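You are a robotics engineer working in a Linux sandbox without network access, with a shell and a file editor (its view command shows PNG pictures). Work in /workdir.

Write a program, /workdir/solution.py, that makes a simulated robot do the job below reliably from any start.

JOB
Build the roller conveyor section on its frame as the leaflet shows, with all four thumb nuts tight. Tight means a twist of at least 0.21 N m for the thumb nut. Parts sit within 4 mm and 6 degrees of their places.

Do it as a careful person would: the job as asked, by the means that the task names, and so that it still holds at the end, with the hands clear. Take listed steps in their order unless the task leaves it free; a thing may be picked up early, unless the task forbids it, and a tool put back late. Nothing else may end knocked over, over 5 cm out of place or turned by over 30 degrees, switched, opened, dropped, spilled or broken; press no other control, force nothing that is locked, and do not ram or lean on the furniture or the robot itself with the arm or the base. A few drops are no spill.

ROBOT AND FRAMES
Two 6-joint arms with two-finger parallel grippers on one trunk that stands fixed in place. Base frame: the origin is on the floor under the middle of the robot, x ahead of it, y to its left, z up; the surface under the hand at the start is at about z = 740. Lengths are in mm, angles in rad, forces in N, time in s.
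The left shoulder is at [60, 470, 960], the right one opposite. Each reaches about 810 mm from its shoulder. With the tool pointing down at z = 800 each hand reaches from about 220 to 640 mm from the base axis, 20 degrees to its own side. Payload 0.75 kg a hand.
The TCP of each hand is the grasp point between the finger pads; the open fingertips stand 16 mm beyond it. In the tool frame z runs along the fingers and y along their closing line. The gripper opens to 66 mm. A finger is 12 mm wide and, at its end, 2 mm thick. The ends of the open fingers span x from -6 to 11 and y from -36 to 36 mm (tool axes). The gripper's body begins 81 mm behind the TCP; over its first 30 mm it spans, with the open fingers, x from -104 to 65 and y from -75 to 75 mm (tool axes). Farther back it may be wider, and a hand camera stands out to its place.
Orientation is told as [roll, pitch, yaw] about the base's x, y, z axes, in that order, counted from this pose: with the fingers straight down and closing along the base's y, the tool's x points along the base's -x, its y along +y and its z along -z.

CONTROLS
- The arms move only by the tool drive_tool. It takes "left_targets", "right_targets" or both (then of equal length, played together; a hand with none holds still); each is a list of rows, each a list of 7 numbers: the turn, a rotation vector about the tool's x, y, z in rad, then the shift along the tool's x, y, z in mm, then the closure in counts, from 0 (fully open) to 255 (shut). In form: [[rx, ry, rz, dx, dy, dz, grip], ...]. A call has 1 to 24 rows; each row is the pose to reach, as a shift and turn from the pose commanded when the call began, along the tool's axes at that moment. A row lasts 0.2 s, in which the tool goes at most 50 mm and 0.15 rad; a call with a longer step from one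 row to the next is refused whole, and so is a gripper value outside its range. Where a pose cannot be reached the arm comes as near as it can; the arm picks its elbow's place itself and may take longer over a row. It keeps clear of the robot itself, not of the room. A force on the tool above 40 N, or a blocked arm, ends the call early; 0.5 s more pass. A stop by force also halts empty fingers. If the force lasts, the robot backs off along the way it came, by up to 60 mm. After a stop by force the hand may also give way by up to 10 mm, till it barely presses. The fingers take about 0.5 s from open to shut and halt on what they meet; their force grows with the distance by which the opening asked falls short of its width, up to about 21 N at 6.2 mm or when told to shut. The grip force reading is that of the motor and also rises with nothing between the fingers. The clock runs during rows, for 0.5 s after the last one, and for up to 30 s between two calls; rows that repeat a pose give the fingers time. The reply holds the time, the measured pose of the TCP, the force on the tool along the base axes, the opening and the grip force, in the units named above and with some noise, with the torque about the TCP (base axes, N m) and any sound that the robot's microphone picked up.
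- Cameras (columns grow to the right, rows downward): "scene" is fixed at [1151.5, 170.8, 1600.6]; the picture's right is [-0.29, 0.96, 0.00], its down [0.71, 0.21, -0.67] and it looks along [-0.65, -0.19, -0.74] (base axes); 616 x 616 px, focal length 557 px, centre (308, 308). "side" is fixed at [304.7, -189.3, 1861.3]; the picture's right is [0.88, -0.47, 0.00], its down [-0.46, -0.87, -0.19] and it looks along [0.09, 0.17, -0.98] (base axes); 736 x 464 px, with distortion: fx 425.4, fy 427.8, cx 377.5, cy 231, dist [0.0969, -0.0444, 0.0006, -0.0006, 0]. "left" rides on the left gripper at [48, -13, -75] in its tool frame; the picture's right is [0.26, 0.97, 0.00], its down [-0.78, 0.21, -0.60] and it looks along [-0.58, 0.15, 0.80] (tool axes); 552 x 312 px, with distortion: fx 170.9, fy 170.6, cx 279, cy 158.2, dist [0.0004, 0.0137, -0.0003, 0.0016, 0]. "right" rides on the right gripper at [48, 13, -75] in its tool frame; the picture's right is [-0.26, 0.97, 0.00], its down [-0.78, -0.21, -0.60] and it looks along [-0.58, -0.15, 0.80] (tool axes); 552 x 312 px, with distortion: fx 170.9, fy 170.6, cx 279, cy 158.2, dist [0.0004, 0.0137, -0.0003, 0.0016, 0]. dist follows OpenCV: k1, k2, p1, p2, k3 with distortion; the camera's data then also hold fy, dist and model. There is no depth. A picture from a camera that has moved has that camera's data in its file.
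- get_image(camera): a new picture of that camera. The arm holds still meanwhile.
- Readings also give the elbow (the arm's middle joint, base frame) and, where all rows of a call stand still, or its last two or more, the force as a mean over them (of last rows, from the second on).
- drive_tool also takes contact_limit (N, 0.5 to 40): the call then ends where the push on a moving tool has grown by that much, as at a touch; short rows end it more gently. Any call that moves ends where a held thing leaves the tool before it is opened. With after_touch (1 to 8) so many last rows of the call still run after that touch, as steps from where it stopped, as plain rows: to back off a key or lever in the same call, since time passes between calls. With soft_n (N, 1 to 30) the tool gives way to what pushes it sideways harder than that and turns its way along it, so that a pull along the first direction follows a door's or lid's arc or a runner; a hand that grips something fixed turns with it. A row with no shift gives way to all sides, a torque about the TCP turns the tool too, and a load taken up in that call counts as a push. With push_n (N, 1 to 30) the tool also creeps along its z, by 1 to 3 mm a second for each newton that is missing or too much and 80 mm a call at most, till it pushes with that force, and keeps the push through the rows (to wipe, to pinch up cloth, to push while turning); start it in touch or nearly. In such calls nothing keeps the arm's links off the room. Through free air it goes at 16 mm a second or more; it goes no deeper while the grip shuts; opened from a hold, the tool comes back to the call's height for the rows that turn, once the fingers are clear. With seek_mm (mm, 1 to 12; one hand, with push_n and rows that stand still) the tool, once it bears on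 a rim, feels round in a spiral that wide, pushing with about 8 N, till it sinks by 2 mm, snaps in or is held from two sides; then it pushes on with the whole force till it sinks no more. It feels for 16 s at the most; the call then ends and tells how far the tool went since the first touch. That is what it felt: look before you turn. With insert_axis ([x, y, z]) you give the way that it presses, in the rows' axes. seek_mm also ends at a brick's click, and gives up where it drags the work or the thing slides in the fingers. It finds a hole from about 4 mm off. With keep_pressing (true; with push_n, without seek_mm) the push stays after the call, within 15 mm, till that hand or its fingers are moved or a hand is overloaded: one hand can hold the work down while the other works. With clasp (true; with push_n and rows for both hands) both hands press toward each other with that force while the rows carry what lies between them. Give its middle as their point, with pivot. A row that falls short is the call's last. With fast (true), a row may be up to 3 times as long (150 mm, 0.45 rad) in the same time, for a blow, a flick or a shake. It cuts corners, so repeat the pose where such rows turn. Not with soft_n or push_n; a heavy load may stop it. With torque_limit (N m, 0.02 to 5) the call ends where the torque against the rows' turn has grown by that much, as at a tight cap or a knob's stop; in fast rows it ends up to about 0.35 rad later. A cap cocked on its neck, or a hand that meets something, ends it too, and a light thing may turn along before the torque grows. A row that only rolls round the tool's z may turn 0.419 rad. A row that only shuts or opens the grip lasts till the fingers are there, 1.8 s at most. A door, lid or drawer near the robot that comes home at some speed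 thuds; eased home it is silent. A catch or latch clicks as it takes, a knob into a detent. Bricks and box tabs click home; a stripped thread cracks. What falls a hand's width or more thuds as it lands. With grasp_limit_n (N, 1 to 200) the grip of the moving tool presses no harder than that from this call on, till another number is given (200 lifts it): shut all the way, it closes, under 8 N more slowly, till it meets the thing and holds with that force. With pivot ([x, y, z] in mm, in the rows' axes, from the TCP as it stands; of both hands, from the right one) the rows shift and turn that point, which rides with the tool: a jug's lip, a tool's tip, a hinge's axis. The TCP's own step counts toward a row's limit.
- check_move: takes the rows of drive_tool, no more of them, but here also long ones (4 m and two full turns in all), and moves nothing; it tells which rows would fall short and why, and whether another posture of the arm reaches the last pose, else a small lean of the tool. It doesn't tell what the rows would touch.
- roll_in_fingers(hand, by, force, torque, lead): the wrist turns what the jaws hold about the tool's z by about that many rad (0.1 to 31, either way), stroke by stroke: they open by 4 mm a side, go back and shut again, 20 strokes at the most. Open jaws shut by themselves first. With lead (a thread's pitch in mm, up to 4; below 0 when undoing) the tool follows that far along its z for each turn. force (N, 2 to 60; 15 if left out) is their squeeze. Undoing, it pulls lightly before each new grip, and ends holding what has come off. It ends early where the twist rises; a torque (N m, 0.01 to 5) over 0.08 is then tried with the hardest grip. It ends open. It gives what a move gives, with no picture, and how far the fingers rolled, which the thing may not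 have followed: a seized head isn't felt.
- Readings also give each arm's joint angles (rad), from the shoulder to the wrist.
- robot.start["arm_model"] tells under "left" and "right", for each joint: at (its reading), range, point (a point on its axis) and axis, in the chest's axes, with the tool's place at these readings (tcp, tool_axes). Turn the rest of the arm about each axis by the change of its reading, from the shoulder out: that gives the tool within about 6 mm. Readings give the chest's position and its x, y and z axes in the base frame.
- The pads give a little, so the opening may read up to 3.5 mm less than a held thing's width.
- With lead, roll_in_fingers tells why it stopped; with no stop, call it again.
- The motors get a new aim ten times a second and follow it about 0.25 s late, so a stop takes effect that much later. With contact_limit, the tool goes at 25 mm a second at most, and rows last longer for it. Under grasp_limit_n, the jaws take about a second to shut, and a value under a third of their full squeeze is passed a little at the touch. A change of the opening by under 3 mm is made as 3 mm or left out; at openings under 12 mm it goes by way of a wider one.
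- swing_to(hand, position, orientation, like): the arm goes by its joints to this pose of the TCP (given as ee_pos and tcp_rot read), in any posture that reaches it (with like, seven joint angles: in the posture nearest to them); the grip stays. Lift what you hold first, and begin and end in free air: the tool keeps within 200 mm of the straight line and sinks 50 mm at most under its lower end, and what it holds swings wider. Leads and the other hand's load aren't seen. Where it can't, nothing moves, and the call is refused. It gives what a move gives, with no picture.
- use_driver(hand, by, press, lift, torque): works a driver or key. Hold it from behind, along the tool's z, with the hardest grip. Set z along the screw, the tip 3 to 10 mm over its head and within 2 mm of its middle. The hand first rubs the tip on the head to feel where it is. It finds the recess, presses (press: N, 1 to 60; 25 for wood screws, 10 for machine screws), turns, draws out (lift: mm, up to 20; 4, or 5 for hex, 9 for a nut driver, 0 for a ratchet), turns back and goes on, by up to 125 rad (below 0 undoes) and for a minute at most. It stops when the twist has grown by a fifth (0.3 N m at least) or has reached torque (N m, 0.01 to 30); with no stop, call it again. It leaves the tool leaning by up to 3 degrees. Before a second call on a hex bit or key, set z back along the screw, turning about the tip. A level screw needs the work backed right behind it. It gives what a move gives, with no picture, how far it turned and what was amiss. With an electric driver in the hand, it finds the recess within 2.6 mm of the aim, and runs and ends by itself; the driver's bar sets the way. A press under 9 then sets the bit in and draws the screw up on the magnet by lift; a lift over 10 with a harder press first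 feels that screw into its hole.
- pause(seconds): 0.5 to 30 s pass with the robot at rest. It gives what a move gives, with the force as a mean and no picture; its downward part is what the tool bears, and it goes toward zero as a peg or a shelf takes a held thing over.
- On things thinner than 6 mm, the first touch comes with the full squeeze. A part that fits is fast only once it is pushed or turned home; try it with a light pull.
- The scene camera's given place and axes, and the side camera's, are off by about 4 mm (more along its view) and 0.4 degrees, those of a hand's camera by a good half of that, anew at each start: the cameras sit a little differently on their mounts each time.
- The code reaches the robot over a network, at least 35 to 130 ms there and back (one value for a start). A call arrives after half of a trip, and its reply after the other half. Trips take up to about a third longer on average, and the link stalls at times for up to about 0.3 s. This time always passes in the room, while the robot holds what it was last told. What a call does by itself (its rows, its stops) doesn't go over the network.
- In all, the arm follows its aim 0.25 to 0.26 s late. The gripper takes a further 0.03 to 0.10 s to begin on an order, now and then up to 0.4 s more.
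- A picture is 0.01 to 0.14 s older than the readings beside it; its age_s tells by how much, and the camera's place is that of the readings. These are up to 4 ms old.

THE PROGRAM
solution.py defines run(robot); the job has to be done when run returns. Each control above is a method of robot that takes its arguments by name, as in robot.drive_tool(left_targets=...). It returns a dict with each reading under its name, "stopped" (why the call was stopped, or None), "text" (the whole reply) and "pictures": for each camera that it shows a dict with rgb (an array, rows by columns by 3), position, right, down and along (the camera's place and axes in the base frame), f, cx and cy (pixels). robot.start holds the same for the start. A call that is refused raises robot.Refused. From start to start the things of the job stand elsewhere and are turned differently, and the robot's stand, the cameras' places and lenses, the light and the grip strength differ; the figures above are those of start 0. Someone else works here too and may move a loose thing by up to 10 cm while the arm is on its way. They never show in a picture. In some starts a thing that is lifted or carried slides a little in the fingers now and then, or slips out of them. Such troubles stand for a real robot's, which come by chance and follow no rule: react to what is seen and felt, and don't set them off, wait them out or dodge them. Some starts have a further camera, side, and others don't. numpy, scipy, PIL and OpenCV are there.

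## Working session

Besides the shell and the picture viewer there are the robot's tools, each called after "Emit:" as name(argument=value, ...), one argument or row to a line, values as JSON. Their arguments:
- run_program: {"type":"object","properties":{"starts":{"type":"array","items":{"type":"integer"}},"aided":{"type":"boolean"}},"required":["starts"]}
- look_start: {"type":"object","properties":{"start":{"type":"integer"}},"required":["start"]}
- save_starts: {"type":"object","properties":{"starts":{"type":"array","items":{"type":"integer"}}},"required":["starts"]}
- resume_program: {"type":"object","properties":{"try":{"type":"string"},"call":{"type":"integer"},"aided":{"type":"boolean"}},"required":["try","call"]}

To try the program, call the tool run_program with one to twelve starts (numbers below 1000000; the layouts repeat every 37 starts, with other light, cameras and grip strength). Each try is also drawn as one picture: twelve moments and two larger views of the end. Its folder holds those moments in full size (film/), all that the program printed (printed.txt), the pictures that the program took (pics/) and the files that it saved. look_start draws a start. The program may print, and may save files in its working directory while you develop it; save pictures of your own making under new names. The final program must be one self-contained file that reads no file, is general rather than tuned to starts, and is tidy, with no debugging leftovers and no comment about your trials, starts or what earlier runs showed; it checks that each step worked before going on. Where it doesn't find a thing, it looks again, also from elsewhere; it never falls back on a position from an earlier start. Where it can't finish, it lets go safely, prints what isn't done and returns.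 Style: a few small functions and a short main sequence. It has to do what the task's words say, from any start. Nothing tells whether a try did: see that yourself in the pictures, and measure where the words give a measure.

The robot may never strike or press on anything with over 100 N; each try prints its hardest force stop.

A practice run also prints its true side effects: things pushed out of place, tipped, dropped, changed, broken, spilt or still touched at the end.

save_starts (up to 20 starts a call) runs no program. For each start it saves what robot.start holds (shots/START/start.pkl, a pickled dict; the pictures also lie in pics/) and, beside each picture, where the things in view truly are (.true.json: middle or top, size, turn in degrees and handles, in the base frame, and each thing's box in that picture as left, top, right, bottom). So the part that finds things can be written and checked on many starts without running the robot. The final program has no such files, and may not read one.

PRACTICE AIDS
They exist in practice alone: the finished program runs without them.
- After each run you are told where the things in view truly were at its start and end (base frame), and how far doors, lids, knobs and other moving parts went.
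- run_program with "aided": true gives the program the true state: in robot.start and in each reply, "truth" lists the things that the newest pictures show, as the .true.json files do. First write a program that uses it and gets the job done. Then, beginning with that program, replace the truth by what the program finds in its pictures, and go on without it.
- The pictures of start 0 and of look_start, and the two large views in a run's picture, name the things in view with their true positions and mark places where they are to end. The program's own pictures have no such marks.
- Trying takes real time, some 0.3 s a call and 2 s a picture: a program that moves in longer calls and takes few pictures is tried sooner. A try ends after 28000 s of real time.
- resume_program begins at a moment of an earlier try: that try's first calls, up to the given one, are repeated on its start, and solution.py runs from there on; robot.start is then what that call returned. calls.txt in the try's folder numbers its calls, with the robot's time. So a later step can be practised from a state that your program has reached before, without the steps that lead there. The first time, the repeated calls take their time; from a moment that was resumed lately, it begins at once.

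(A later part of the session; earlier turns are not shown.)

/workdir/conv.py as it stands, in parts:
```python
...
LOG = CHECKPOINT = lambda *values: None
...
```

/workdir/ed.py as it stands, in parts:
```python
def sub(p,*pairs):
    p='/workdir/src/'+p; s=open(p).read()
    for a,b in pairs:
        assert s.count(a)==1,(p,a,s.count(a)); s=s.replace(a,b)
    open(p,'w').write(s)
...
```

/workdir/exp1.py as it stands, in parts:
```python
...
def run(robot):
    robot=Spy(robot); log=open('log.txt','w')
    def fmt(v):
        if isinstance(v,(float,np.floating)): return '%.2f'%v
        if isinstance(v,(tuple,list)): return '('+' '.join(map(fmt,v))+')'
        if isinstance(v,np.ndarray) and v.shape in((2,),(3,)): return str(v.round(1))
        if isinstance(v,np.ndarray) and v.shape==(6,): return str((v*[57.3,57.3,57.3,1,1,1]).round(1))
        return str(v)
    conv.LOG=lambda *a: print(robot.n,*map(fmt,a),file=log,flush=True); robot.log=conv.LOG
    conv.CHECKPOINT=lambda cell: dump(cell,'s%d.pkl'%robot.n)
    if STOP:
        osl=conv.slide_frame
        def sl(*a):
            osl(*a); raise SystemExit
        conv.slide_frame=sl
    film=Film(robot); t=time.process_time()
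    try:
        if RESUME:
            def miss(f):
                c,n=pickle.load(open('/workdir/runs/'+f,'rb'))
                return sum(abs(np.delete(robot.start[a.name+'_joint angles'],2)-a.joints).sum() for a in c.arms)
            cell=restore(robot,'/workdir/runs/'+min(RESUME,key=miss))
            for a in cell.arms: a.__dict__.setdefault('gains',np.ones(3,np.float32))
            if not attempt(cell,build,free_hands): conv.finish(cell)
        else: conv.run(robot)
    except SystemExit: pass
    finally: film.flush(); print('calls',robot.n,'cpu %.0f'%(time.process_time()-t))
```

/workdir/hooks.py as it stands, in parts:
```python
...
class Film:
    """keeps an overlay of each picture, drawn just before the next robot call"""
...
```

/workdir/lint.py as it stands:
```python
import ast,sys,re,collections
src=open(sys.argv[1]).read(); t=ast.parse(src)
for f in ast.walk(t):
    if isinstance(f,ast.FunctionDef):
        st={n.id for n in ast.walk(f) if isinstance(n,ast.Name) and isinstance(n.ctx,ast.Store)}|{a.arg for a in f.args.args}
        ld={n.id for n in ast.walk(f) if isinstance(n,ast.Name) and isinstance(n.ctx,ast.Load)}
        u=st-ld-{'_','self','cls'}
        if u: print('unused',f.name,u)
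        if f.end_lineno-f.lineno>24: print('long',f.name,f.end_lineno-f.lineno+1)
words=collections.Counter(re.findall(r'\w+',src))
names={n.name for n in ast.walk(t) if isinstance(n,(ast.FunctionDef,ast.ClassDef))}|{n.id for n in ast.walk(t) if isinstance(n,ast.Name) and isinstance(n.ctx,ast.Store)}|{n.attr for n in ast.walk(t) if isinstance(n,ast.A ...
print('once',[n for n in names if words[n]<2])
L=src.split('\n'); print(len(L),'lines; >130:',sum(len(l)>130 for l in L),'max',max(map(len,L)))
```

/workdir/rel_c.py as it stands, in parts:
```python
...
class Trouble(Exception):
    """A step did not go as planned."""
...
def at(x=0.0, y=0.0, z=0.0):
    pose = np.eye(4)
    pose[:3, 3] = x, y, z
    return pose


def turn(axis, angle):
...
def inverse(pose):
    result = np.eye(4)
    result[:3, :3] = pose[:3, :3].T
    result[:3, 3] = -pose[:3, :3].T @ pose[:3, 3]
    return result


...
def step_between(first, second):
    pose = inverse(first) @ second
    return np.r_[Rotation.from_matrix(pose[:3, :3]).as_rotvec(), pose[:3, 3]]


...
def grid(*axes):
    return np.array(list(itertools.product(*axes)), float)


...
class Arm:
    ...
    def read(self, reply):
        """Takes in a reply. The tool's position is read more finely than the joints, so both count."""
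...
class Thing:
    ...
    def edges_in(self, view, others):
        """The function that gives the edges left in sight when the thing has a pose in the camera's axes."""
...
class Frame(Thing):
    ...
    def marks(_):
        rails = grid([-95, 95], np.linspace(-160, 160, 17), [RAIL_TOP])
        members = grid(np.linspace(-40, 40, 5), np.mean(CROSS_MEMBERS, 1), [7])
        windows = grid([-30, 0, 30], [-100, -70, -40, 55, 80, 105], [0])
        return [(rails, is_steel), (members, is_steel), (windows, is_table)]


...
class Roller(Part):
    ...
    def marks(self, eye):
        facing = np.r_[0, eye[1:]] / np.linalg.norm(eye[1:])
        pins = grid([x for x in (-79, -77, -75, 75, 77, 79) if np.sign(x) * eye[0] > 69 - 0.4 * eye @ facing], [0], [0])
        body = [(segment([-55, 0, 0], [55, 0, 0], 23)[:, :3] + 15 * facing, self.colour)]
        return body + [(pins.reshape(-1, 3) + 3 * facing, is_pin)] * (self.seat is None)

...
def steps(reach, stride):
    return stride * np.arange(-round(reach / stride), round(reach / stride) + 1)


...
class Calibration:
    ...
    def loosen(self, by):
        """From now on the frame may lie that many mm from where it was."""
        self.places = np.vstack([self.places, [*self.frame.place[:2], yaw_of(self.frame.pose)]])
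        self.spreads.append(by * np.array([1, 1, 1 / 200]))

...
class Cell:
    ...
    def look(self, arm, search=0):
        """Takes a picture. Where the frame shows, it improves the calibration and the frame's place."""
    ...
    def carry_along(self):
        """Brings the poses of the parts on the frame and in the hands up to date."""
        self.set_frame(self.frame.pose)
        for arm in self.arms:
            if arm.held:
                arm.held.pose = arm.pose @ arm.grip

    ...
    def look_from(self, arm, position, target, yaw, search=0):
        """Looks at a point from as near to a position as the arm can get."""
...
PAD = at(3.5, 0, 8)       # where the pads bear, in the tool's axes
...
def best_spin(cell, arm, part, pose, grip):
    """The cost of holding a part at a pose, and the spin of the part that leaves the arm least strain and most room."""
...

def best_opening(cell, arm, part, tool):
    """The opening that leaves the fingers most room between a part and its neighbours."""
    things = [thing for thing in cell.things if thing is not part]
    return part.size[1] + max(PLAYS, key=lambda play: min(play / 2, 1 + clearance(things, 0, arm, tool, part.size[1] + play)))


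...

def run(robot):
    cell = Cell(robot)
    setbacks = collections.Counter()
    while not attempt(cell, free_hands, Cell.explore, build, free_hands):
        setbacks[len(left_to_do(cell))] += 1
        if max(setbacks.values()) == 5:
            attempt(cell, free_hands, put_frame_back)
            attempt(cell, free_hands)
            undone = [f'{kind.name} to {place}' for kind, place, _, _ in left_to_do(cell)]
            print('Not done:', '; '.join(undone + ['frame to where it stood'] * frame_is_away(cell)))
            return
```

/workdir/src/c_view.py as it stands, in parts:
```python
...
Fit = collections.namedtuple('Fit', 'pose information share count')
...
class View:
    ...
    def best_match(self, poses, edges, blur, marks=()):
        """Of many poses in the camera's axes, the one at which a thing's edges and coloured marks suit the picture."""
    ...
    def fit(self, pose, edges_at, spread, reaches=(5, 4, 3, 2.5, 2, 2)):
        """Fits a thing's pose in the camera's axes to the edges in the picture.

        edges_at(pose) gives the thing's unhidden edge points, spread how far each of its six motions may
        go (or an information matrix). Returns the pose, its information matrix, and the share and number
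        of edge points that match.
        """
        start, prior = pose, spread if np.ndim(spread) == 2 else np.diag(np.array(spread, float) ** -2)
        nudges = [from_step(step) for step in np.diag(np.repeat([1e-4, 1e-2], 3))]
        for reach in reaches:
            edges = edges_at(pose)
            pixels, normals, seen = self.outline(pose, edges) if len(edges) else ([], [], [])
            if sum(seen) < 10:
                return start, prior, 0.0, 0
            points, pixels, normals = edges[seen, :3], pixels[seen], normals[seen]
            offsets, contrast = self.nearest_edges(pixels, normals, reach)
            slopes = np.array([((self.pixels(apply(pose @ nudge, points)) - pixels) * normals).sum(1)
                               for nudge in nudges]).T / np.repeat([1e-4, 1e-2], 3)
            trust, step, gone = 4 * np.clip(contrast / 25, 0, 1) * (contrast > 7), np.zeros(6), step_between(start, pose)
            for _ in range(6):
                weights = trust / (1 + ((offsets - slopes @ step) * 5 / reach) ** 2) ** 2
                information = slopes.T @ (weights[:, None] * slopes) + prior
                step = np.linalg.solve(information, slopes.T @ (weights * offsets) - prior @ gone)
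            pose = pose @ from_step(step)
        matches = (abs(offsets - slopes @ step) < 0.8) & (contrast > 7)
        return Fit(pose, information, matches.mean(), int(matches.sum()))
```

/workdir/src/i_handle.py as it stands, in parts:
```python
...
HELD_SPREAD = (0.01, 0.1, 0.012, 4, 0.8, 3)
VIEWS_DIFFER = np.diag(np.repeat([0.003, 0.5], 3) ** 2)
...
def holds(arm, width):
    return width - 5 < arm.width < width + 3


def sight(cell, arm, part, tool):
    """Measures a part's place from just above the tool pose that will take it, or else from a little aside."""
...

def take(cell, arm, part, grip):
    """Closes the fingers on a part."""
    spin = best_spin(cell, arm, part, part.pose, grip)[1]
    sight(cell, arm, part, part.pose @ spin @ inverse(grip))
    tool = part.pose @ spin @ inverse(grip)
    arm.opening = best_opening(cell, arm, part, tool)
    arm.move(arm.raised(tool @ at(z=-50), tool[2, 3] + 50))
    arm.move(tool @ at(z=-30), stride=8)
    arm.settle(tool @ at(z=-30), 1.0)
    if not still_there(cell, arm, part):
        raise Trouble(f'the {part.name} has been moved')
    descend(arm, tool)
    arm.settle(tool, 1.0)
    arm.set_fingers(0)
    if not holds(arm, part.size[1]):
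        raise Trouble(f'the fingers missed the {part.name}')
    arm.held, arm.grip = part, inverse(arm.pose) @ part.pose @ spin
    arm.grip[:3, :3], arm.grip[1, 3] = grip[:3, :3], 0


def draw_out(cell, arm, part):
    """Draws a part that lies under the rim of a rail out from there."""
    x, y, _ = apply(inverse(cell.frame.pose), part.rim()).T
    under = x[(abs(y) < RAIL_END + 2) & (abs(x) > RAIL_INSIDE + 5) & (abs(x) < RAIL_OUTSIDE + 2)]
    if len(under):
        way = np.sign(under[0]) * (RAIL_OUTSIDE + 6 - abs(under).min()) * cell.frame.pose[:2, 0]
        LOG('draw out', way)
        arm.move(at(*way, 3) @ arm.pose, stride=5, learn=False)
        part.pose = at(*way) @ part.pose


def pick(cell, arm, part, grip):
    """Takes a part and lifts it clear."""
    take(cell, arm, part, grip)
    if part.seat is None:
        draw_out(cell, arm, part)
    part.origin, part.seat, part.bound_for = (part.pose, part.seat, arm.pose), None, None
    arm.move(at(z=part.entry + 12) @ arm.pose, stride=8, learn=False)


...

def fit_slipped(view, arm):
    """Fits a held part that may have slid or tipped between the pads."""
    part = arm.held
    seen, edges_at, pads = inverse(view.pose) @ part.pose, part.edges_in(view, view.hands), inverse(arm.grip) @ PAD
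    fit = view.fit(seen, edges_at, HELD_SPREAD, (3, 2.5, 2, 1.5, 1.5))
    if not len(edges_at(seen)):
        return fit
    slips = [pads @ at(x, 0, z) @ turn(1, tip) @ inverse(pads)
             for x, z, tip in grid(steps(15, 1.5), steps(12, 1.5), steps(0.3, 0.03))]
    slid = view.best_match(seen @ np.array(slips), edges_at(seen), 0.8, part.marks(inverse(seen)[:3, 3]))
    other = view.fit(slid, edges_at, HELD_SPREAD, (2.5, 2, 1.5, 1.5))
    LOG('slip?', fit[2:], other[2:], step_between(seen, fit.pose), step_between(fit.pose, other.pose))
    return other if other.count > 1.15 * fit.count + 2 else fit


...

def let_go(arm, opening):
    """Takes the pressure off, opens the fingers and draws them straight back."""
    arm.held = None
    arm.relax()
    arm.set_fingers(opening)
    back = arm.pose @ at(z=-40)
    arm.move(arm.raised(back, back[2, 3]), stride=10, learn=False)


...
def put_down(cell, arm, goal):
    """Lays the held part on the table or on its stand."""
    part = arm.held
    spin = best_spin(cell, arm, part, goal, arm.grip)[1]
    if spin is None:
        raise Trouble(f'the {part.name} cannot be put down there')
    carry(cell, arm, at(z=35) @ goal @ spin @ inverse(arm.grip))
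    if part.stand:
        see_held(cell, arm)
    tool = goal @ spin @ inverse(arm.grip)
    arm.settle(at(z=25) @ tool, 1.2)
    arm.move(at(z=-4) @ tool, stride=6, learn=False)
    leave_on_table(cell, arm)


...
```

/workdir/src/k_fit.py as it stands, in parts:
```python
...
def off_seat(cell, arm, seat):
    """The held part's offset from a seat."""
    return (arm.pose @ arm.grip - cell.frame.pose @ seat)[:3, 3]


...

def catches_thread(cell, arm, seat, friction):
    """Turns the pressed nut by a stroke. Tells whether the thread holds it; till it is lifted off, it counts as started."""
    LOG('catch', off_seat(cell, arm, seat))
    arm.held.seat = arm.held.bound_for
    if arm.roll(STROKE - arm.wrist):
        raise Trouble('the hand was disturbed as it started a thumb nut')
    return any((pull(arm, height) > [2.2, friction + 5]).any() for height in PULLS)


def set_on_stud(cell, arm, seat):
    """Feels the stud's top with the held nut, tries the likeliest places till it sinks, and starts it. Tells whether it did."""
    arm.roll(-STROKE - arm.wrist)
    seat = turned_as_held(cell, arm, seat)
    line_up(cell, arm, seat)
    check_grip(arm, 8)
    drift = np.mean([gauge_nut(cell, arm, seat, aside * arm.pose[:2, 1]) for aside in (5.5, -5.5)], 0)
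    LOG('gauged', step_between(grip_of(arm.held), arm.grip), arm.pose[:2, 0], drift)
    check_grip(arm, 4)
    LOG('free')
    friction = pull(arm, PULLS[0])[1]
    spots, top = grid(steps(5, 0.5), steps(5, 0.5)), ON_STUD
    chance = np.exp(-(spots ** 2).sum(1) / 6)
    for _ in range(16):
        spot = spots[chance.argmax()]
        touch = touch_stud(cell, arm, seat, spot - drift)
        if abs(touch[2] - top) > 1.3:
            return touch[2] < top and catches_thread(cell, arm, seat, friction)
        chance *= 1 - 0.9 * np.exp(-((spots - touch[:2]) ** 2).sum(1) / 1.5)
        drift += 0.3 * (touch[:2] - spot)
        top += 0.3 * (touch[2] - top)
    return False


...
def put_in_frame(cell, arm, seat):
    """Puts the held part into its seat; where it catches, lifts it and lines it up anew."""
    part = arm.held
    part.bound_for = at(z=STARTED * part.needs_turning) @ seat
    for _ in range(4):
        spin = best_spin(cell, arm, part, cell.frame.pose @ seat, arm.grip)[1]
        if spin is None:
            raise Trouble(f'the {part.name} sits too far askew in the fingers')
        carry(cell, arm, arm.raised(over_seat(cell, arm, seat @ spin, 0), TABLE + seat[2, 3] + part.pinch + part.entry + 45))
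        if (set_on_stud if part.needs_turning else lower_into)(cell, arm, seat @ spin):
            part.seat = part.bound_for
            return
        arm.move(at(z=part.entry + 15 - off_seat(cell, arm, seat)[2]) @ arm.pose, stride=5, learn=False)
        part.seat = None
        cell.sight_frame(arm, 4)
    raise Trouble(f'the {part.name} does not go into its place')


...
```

```bash
cd /workdir && python3 - <<'E'
from ed import *
sub('c_view.py',("return start, prior, 0.0, 0","return Fit(start, prior, 0.0, 0)"))
s=open('src/i_handle.py').read()
a=s.index('def fit_slipped'); b=s.index('def let_go')
s=s[:a]+'''def held_fits(view, arm):
    """Two fits of a held part: as it was taken, and as it may have slid or tipped between the pads."""
    part = arm.held
    seen, edges_at, pads = inverse(view.pose) @ part.pose, part.edges_in(view, view.hands), inverse(arm.grip) @ PAD
    fit = view.fit(seen, edges_at, HELD_SPREAD, (3, 2.5, 2, 1.5, 1.5))
    if not len(edges_at(seen)):
        return fit, fit
    slips = [pads @ at(x, 0, z) @ turn(1, tip) @ inverse(pads)
             for x, z, tip in grid(steps(15, 1.5), steps(12, 1.5), steps(0.3, 0.03))]
    slid = view.best_match(seen @ np.array(slips), edges_at(seen), 0.8, part.marks(inverse(seen)[:3, 3]))
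    return fit, view.fit(slid, edges_at, HELD_SPREAD, (2.5, 2, 1.5, 1.5))


def refine_held(part, first_view, fit, own_view):
    """Refines a fit of a held part in the hand's own view. Returns its pose and how many edge points match in all."""
    pose, spread = first_view.pose @ fit.pose, np.linalg.inv(2 * np.linalg.inv(fit.information) + VIEWS_DIFFER)
    if isinstance(part, Nut) and np.linalg.norm(step_between(part.pose, pose)[:3]) < 0.12:
        pose[:3, :3], spread = part.pose[:3, :3], (1e-3, 1e-3, 1e-3, 3, 1, 1.5)
    own = own_view.fit(inverse(own_view.pose) @ pose, part.edges_in(own_view, []), spread, (3, 2.5, 2, 1.5))
    LOG('held', fit[2:], own[2:], step_between(part.pose, own_view.pose @ own.pose))
    return own_view.pose @ own.pose, fit.count + own.count


def see_held(cell, arm):
    """Measures how the part sits in the hand. All but a nut also need the other hand's view from the side."""
    part, other, views = arm.held, cell.other(arm), []
    cell.carry_along()
    if not isinstance(part, Nut):
        cell.calibration.loosen(1)
        vantage = part.place + [-40, 190 * other.side, 120]
        views.append(cell.look_from(other, vantage, part.place - [0, 0, 15], -0.8 * other.side, 6))
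    views.append(cell.look(arm))
    if not holds(arm, part.size[1]):
        raise Trouble(f'the {part.name} has slipped from the fingers')
    (pose, count), (slid, slid_count) = [refine_held(part, views[0], fit, views[-1]) for fit in held_fits(views[0], arm)]
    LOG('SLID' if slid_count > 1.15 * count + 3 else 'firm', part.name, count, slid_count)
    arm.grip = inverse(arm.pose) @ (slid if slid_count > 1.15 * count + 3 else pose)


'''+s[b:]
open('src/i_handle.py','w').write(s)
sub('i_handle.py',
("""    spin = best_spin(cell, arm, part, part.pose, grip)[1]
    sight(""","""    spin = needed_spin(cell, arm, part, part.pose, grip)
    sight("""),
("""    arm.grip[:3, :3], arm.grip[1, 3] = grip[:3, :3], 0
""","""    arm.grip[:3, :3], arm.grip[1, 3] = grip[:3, :3], 0
    part.origin = part.pose, part.seat, arm.pose
"""),
("""        part.pose = at(*way) @ part.pose
""","""        part.pose = at(*way) @ part.pose
        part.origin = part.pose, None, arm.pose
"""),
("    part.origin, part.seat, part.bound_for = (part.pose, part.seat, arm.pose), None, None\n","    part.seat = part.bound_for = None\n"),
("""    take(cell, arm, part, grip)
    part.origin = part.pose, None, arm.pose
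""","""    take(cell, arm, part, grip)
"""),
("""    spin = best_spin(cell, arm, part, goal, arm.grip)[1]
    if spin is None:
        raise Trouble(f'the {part.name} cannot be put down there')
""","""    spin = needed_spin(cell, arm, part, goal, arm.grip)
"""))
sub('k_fit.py',("""        spin = best_spin(cell, arm, part, cell.frame.pose @ seat, arm.grip)[1]
        if spin is None:
            raise Trouble(f'the {part.name} sits too far askew in the fingers')
""","""        spin = needed_spin(cell, arm, part, cell.frame.pose @ seat, arm.grip)
"""),
("""def catches_thread(cell, arm, seat, friction):""","""def catches_thread(arm, friction):"""),
("    LOG('catch', off_seat(cell, arm, seat))\n",""),
("""        if abs(touch[2] - top) > 1.3:
            return touch[2] < top and catches_thread(cell, arm, seat, friction)""","""        if abs(touch[2] - top) > 1.3:
            LOG('catch', touch)
            return touch[2] < top and catches_thread(arm, friction)"""))
sub('h_plan.py',('''def best_opening(''','''def needed_spin(cell, arm, part, pose, grip):
    spin = best_spin(cell, arm, part, pose, grip)[1]
    if spin is None:
        raise Trouble(f'the {arm.name} hand has no room to hold the {part.name} at {pose[:3, 3].round()}')
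    return spin


def best_opening('''))
E
./build.sh; python3 release.py /workdir/rel_c.py; python3 lint.py rel_c.py; grep -n "origin" src/*.py | cut -c1-140
sed -i "s|^RESUME=.*|RESUME=['066_start7151/s281.pkl','061_start105/s314.pkl','064_start128/s208.pkl']; STOP=False|" exp1.py; ls runs/066_start7151/s281.pkl runs/061_start105/s314.pkl runs/064_start128/s208.pkl
python3 - <<'E'
s=open('/workdir/exp1.py').read()
if 'ONE=' not in s:
    s=s.replace("    film=Film(robot)","    if ONE:\n        def stop(cell): raise SystemExit\n        conv.CHECKPOINT=stop\n    film=Film(robot)").replace("def run(robot):","ONE=True\ndef run(robot):")
open('/workdir/exp1.py','w').write(s)
E
```

```text
long frame_shape 26
unused is_table {'g'}
unused is_pin {'g'}
unused is_brass {'g'}
long fit 26
unused marks {'eye'}
unused edges {'eye'}
unused marks {'eye'}
once ['run']
1976 lines; >130: 0 max 130
src/a_geom.py:76:    rotation, origin = pose[:3, :3], pose[:3, 3]
src/a_geom.py:77:    return np.c_[twists[:, :3] @ rotation, (twists[:, 3:] + np.cross(twists[:, :3], origin)) @ rotation]
src/d_things.py:138:    """The card that leans back on its easel. Its origin is the middle of its lower edge, and x points behind it."""
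src/d_things.py:180:    """A part to be fitted. It has its origin in its middle, and the fingers close along its y axis."""
src/d_things.py:196:        self.origin = None    # its pose and seat and the tool's pose when it was last picked up
src/i_handle.py:62:    part.origin = part.pose, part.seat, arm.pose
src/i_handle.py:74:        part.origin = part.pose, None, arm.pose
src/m_main.py:5:    pose, seat, _ = arm.held.origin
src/m_main.py:15:    _, arm.held.seat, tool = arm.held.origin
runs/061_start105/s314.pklls: cannot access 'runs/066_start7151/s281.pkl': No such file or directory
ls: cannot access 'runs/064_start128/s208.pkl': No such file or directory
```

Emit:
resume_program(
  try="066_start7151",
  call=281,
)

```text
start 7151: the program crashed; ended at 484 s after 0 calls; force stops 0; side effects: none; picture: runs/067_start7151/film.png
truly, at the start (base frame, mm): steel roller middle [293.0, 395.0, 761.0], turned 0.0 degrees; steel roller middle [401.0, 395.0, 761.0], turned 180.0 degrees; steel roller middle [449.0, 395.0, 761.0], turned 0.0 degrees; brake roller middle [345.0, 395.0, 761.0], turned 0.0 degrees; steel roller middle [553.0, 395.0, 761.0], turned 0.0 degrees; brake roller middle [501.0, 395.0, 761.0], turned 0.0 degrees; end stop middle [470.0, -265.0, 789.0], turned -90.0 degrees; guide bar middle [483.0, -393.0, 748.0], turned -154.0 degrees; guide bar middle [429.0, -184.0, 748.0], turned -4.0 degrees; thumb nut middle [594.0, 146.0, 748.0], turned -176.0 degrees; thumb nut middle [296.0, 49.0, 748.0], turned 87.0 degrees; thumb nut middle [301.0, 175.0, 748.0], turned 5.0 degrees; thumb nut middle [341.0, -121.0, 748.0], turned -74.0 degrees; conveyor frame middle [450.0, 100.0, 777.0], turned -90.0 degrees
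truly, at the end (base frame, mm): steel roller middle [386.0, 226.0, 780.0], turned 90.0 degrees; steel roller middle [387.0, 126.0, 780.0], turned -90.0 degrees; steel roller middle [386.0, 26.0, 780.0], turned 90.0 degrees; brake roller middle [345.0, 395.0, 761.0], turned 0.0 degrees; steel roller middle [386.0, 176.0, 780.0], turned 90.0 degrees; brake roller middle [501.0, 395.0, 761.0], turned 0.0 degrees; end stop middle [470.0, -265.0, 789.0], turned -90.0 degrees; guide bar middle [483.0, -393.0, 748.0], turned -154.0 degrees; guide bar middle [429.0, -184.0, 748.0], turned -4.0 degrees; thumb nut middle [594.0, 146.0, 748.0], turned -176.0 degrees; thumb nut middle [436.0, -518.0, 748.0], turned 27.0 degrees; thumb nut middle [433.0, 540.0, 748.0], turned 50.0 degrees; thumb nut middle [386.0, -338.0, 748.0], turned -89.0 degrees; conveyor frame middle [385.0, 91.0, 777.0], turned -90.0 degrees
calls 0 cpu 0
Traceback (most recent call last):
  File "/workdir/exp1.py", line 28, in run
    cell=restore(robot,'/workdir/runs/'+min(RESUME,key=miss))
                                        ~~~^^^^^^^^^^^^^^^^^
  File "/workdir/exp1.py", line 26, in miss
    c,n=pickle.load(open('/workdir/runs/'+f,'rb'))
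                    ~~~~^^^^^^^^^^^^^^^^^^^^^^^^^
FileNotFoundError: [Errno 2] No such file or directory: '/workdir/runs/066_start7151/s281.pkl'
```

Emit:
resume_program(
  try="061_start105",
  call=314,
)

```text
start 105: the program crashed; ended at 554 s after 0 calls; force stops 0; side effects: none; picture: runs/068_start105/film.png
truly, at the start (base frame, mm): steel roller middle [343.0, 395.0, 761.0], turned 0.0 degrees; steel roller middle [451.0, 395.0, 761.0], turned 180.0 degrees; steel roller middle [499.0, 395.0, 761.0], turned 0.0 degrees; brake roller middle [395.0, 395.0, 761.0], turned 0.0 degrees; steel roller middle [603.0, 395.0, 761.0], turned 0.0 degrees; brake roller middle [551.0, 395.0, 761.0], turned 0.0 degrees; end stop middle [520.0, -265.0, 789.0], turned -90.0 degrees; guide bar middle [418.0, -136.0, 748.0], turned 177.0 degrees; guide bar middle [420.0, -201.0, 748.0], turned -3.0 degrees; thumb nut middle [310.0, 153.0, 748.0], turned 135.0 degrees; thumb nut middle [638.0, 63.0, 748.0], turned -89.0 degrees; thumb nut middle [359.0, -7.0, 748.0], turned -49.0 degrees; thumb nut middle [292.0, -79.0, 748.0], turned 164.0 degrees; conveyor frame middle [500.0, 100.0, 777.0], turned -90.0 degrees
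truly, at the end (base frame, mm): steel roller middle [383.0, 220.0, 780.0], turned 90.0 degrees; steel roller middle [382.0, 121.0, 780.0], turned -90.0 degrees; steel roller middle [382.0, 21.0, 780.0], turned 90.0 degrees; brake roller middle [395.0, 395.0, 761.0], turned 0.0 degrees; steel roller middle [383.0, 171.0, 780.0], turned 90.0 degrees; brake roller middle [380.0, -29.0, 780.0], turned 90.0 degrees; end stop middle [520.0, -265.0, 789.0], turned -90.0 degrees; guide bar middle [418.0, -136.0, 748.0], turned 177.0 degrees; guide bar middle [420.0, -201.0, 748.0], turned -3.0 degrees; thumb nut middle [434.0, 536.0, 748.0], turned -166.0 degrees; thumb nut middle [638.0, 63.0, 748.0], turned -89.0 degrees; thumb nut middle [426.0, -422.0, 748.0], turned -63.0 degrees; thumb nut middle [409.0, -333.0, 748.0], turned 119.0 degrees; conveyor frame middle [381.0, 86.0, 777.0], turned -90.0 degrees
calls 0 cpu 0
Traceback (most recent call last):
  File "/workdir/exp1.py", line 28, in run
    cell=restore(robot,'/workdir/runs/'+min(RESUME,key=miss))
                                        ~~~^^^^^^^^^^^^^^^^^
  File "/workdir/exp1.py", line 26, in miss
    c,n=pickle.load(open('/workdir/runs/'+f,'rb'))
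                    ~~~~^^^^^^^^^^^^^^^^^^^^^^^^^
FileNotFoundError: [Errno 2] No such file or directory: '/workdir/runs/066_start7151/s281.pkl'
```

Emit:
resume_program(
  try="064_start128",
  call=208,
)

```text
start 128: the program crashed; ended at 369 s after 0 calls; force stops 0; side effects: none; picture: runs/069_start128/film.png
truly, at the start (base frame, mm): steel roller middle [393.0, 295.0, 761.0], turned 0.0 degrees; steel roller middle [501.0, 295.0, 761.0], turned 180.0 degrees; steel roller middle [549.0, 295.0, 761.0], turned 0.0 degrees; brake roller middle [445.0, 295.0, 761.0], turned 0.0 degrees; steel roller middle [653.0, 295.0, 761.0], turned 0.0 degrees; brake roller middle [601.0, 295.0, 761.0], turned 0.0 degrees; end stop middle [570.0, -365.0, 789.0], turned -90.0 degrees; guide bar middle [603.0, -234.0, 748.0], turned -3.0 degrees; guide bar middle [478.0, -318.0, 748.0], turned 4.0 degrees; thumb nut middle [386.0, 101.0, 748.0], turned -139.0 degrees; thumb nut middle [395.0, 163.0, 748.0], turned 48.0 degrees; thumb nut middle [395.0, -90.0, 748.0], turned 165.0 degrees; thumb nut middle [402.0, -230.0, 748.0], turned -65.0 degrees; conveyor frame middle [550.0, 0.0, 777.0], turned -90.0 degrees
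truly, at the end (base frame, mm): steel roller middle [393.0, 295.0, 761.0], turned 0.0 degrees; steel roller middle [501.0, 295.0, 761.0], turned 180.0 degrees; steel roller middle [549.0, 295.0, 761.0], turned 0.0 degrees; brake roller middle [445.0, 295.0, 761.0], turned 0.0 degrees; steel roller middle [653.0, 295.0, 761.0], turned 0.0 degrees; brake roller middle [601.0, 295.0, 761.0], turned 0.0 degrees; end stop middle [570.0, -365.0, 789.0], turned -90.0 degrees; guide bar middle [603.0, -234.0, 748.0], turned -3.0 degrees; guide bar middle [478.0, -318.0, 748.0], turned 4.0 degrees; thumb nut middle [437.0, 525.0, 748.0], turned -111.0 degrees; thumb nut middle [437.0, 435.0, 748.0], turned 78.0 degrees; thumb nut middle [429.0, -505.0, 748.0], turned 120.0 degrees; thumb nut middle [429.0, -416.0, 748.0], turned -74.0 degrees; conveyor frame middle [383.0, 38.0, 777.0], turned -90.0 degrees
calls 0 cpu 0
Traceback (most recent call last):
  File "/workdir/exp1.py", line 28, in run
    cell=restore(robot,'/workdir/runs/'+min(RESUME,key=miss))
                                        ~~~^^^^^^^^^^^^^^^^^
  File "/workdir/exp1.py", line 26, in miss
    c,n=pickle.load(open('/workdir/runs/'+f,'rb'))
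                    ~~~~^^^^^^^^^^^^^^^^^^^^^^^^^
FileNotFoundError: [Errno 2] No such file or directory: '/workdir/runs/066_start7151/s281.pkl'
```

```bash
cd /workdir && cat runs/06[789]_*/log.txt | cut -c1-110
```

```text
(no output)
```

```bash
cd /workdir && cat exp1.py && cat shim.py && ls runs | tail -20 && ls runs/061_start105/*.pkl | tr '\n' ' '
```

```text
from hooks import *
RESUME=['066_start7151/s281.pkl','061_start105/s314.pkl','064_start128/s208.pkl']; STOP=False
ONE=True
def run(robot):
    robot=Spy(robot); log=open('log.txt','w')
    def fmt(v):
        if isinstance(v,(float,np.floating)): return '%.2f'%v
        if isinstance(v,(tuple,list)): return '('+' '.join(map(fmt,v))+')'
        if isinstance(v,np.ndarray) and v.shape in((2,),(3,)): return str(v.round(1))
        if isinstance(v,np.ndarray) and v.shape==(6,): return str((v*[57.3,57.3,57.3,1,1,1]).round(1))
        return str(v)
    conv.LOG=lambda *a: print(robot.n,*map(fmt,a),file=log,flush=True); robot.log=conv.LOG
    conv.CHECKPOINT=lambda cell: dump(cell,'s%d.pkl'%robot.n)
    if STOP:
        osl=conv.slide_frame
        def sl(*a):
            osl(*a); raise SystemExit
        conv.slide_frame=sl
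    if ONE:
        def stop(cell): raise SystemExit
        conv.CHECKPOINT=stop
    film=Film(robot); t=time.process_time()
    try:
        if RESUME:
            def miss(f):
                c,n=pickle.load(open('/workdir/runs/'+f,'rb'))
                return sum(abs(np.delete(robot.start[a.name+'_joint angles'],2)-a.joints).sum() for a in c.arms)
            cell=restore(robot,'/workdir/runs/'+min(RESUME,key=miss))
            for a in cell.arms: a.__dict__.setdefault('gains',np.ones(3,np.float32))
            if not attempt(cell,build,free_hands): conv.finish(cell)
        else: conv.run(robot)
    except SystemExit: pass
    finally: film.flush(); print('calls',robot.n,'cpu %.0f'%(time.process_time()-t))
import sys
sys.path.insert(0,'/workdir')
from exp1 import run
065_start139
065_start140
065_start141
065_start142
065_start143
066_start10154
066_start11155
066_start1144
066_start12156
066_start2146
066_start3147
066_start4148
066_start5149
066_start6150
066_start7151
066_start8152
066_start9153
067_start7151
068_start105
069_start128
runs/061_start105/s158.pkl runs/061_start105/s190.pkl runs/061_start105/s220.pkl runs/061_start105/s250.pkl runs/061_start105/s314.pkl runs/061_start105/s384.pkl runs/061_start105/s420.pkl runs/061_start105/s455.pkl runs/061_start105/s484.pkl runs/061_start105/s576.pkl runs/061_start105/s60.pkl runs/061_start105/s607.pkl runs/061_start105/s708.pkl runs/061_start105/s807.pkl runs/061_start105/s889.pkl runs/061_start105/s989.pkl 
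```

```bash
cd /workdir && cat build.sh release.py rep.sh && wc -l src/*.py
```

```text
#!/bin/bash
cd /workdir; cat src/[a-y]_*.py > conv.py
"""dev: builds the self-contained solution.py from src"""
import re,glob,sys
s=''.join(open(f).read() for f in sorted(glob.glob('/workdir/src/[a-y]_*.py')))
s=s.replace("LOG = CHECKPOINT = lambda *values: None\n\n\n","")
s=re.sub(r"\n +else:\n +LOG\([^\n]*\)(?=\n\n)","",s)
s=re.sub(r"\n +(LOG|CHECKPOINT)\([^\n]*\)(?=\n)","",s)
s=s.replace("def run(robot):\n    finish(Cell(robot))\n\n\ndef finish(cell):\n","def run(robot):\n    cell = Cell(robot)\n")
s=re.sub(r"\n+(# -{20,} [^\n]*)\n+",r"\n\n\n\1\n\n",s)
s=re.sub(r"\n{4,}","\n\n\n",s)
assert 'LOG' not in s and 'CHECKPOINT' not in s
compile(s,'solution.py','exec')
open(sys.argv[1] if len(sys.argv)>1 else '/workdir/solution.py','w').write(s)
#!/bin/bash
# dev: short report of a batch
for d in /workdir/runs/$1_*; do echo == $(basename $d) $(tail -1 $d/printed.txt); grep -e TROUBLE -e unsettled -e SOUND -e seek -e STOP $d/log.txt | grep -v 'sank and bears' | cut -c1-120 | head -${2:-10}
python3 - $d/log.txt <<'P'
import sys,re
n=0;out=[]
for l in open(sys.argv[1]):
    w=l.split()
    if len(w)<2: continue
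    if w[1]=='touch': n+=1
    if w[1]=='catch':
        v=[float(x) for x in re.findall(r'-?\d+\.\d*',l)]; out.append('t%d %.1f'%(n,v[2])); n=0
    if w[1]=='pull': out.append('p'+w[2][:-1])
    if w[1]=='leaflet' and not out: out.append(' '.join(w[1:]))
    if w[1]=='round': out.append('round')
    if w[1]=='tighten':
        i=w.index('|'); t=[float(x) for x in w[2:i]]; out.append('n%d %.2f+%s w%s;'%(len(t),max(sum(t[k:k+3])/3 for k in range(len(t))),w[i+1],w[i+3][:4]))
print('  ',' '.join(out))
P
done; date
   91 src/a_geom.py
  271 src/b_arm.py
  129 src/c_view.py
  360 src/d_things.py
   80 src/e_find.py
   51 src/f_calib.py
  242 src/g_cell.py
   69 src/h_plan.py
  188 src/i_handle.py
   87 src/j_shift.py
  221 src/k_fit.py
  158 src/l_job.py
   61 src/m_main.py
 2008 total
```

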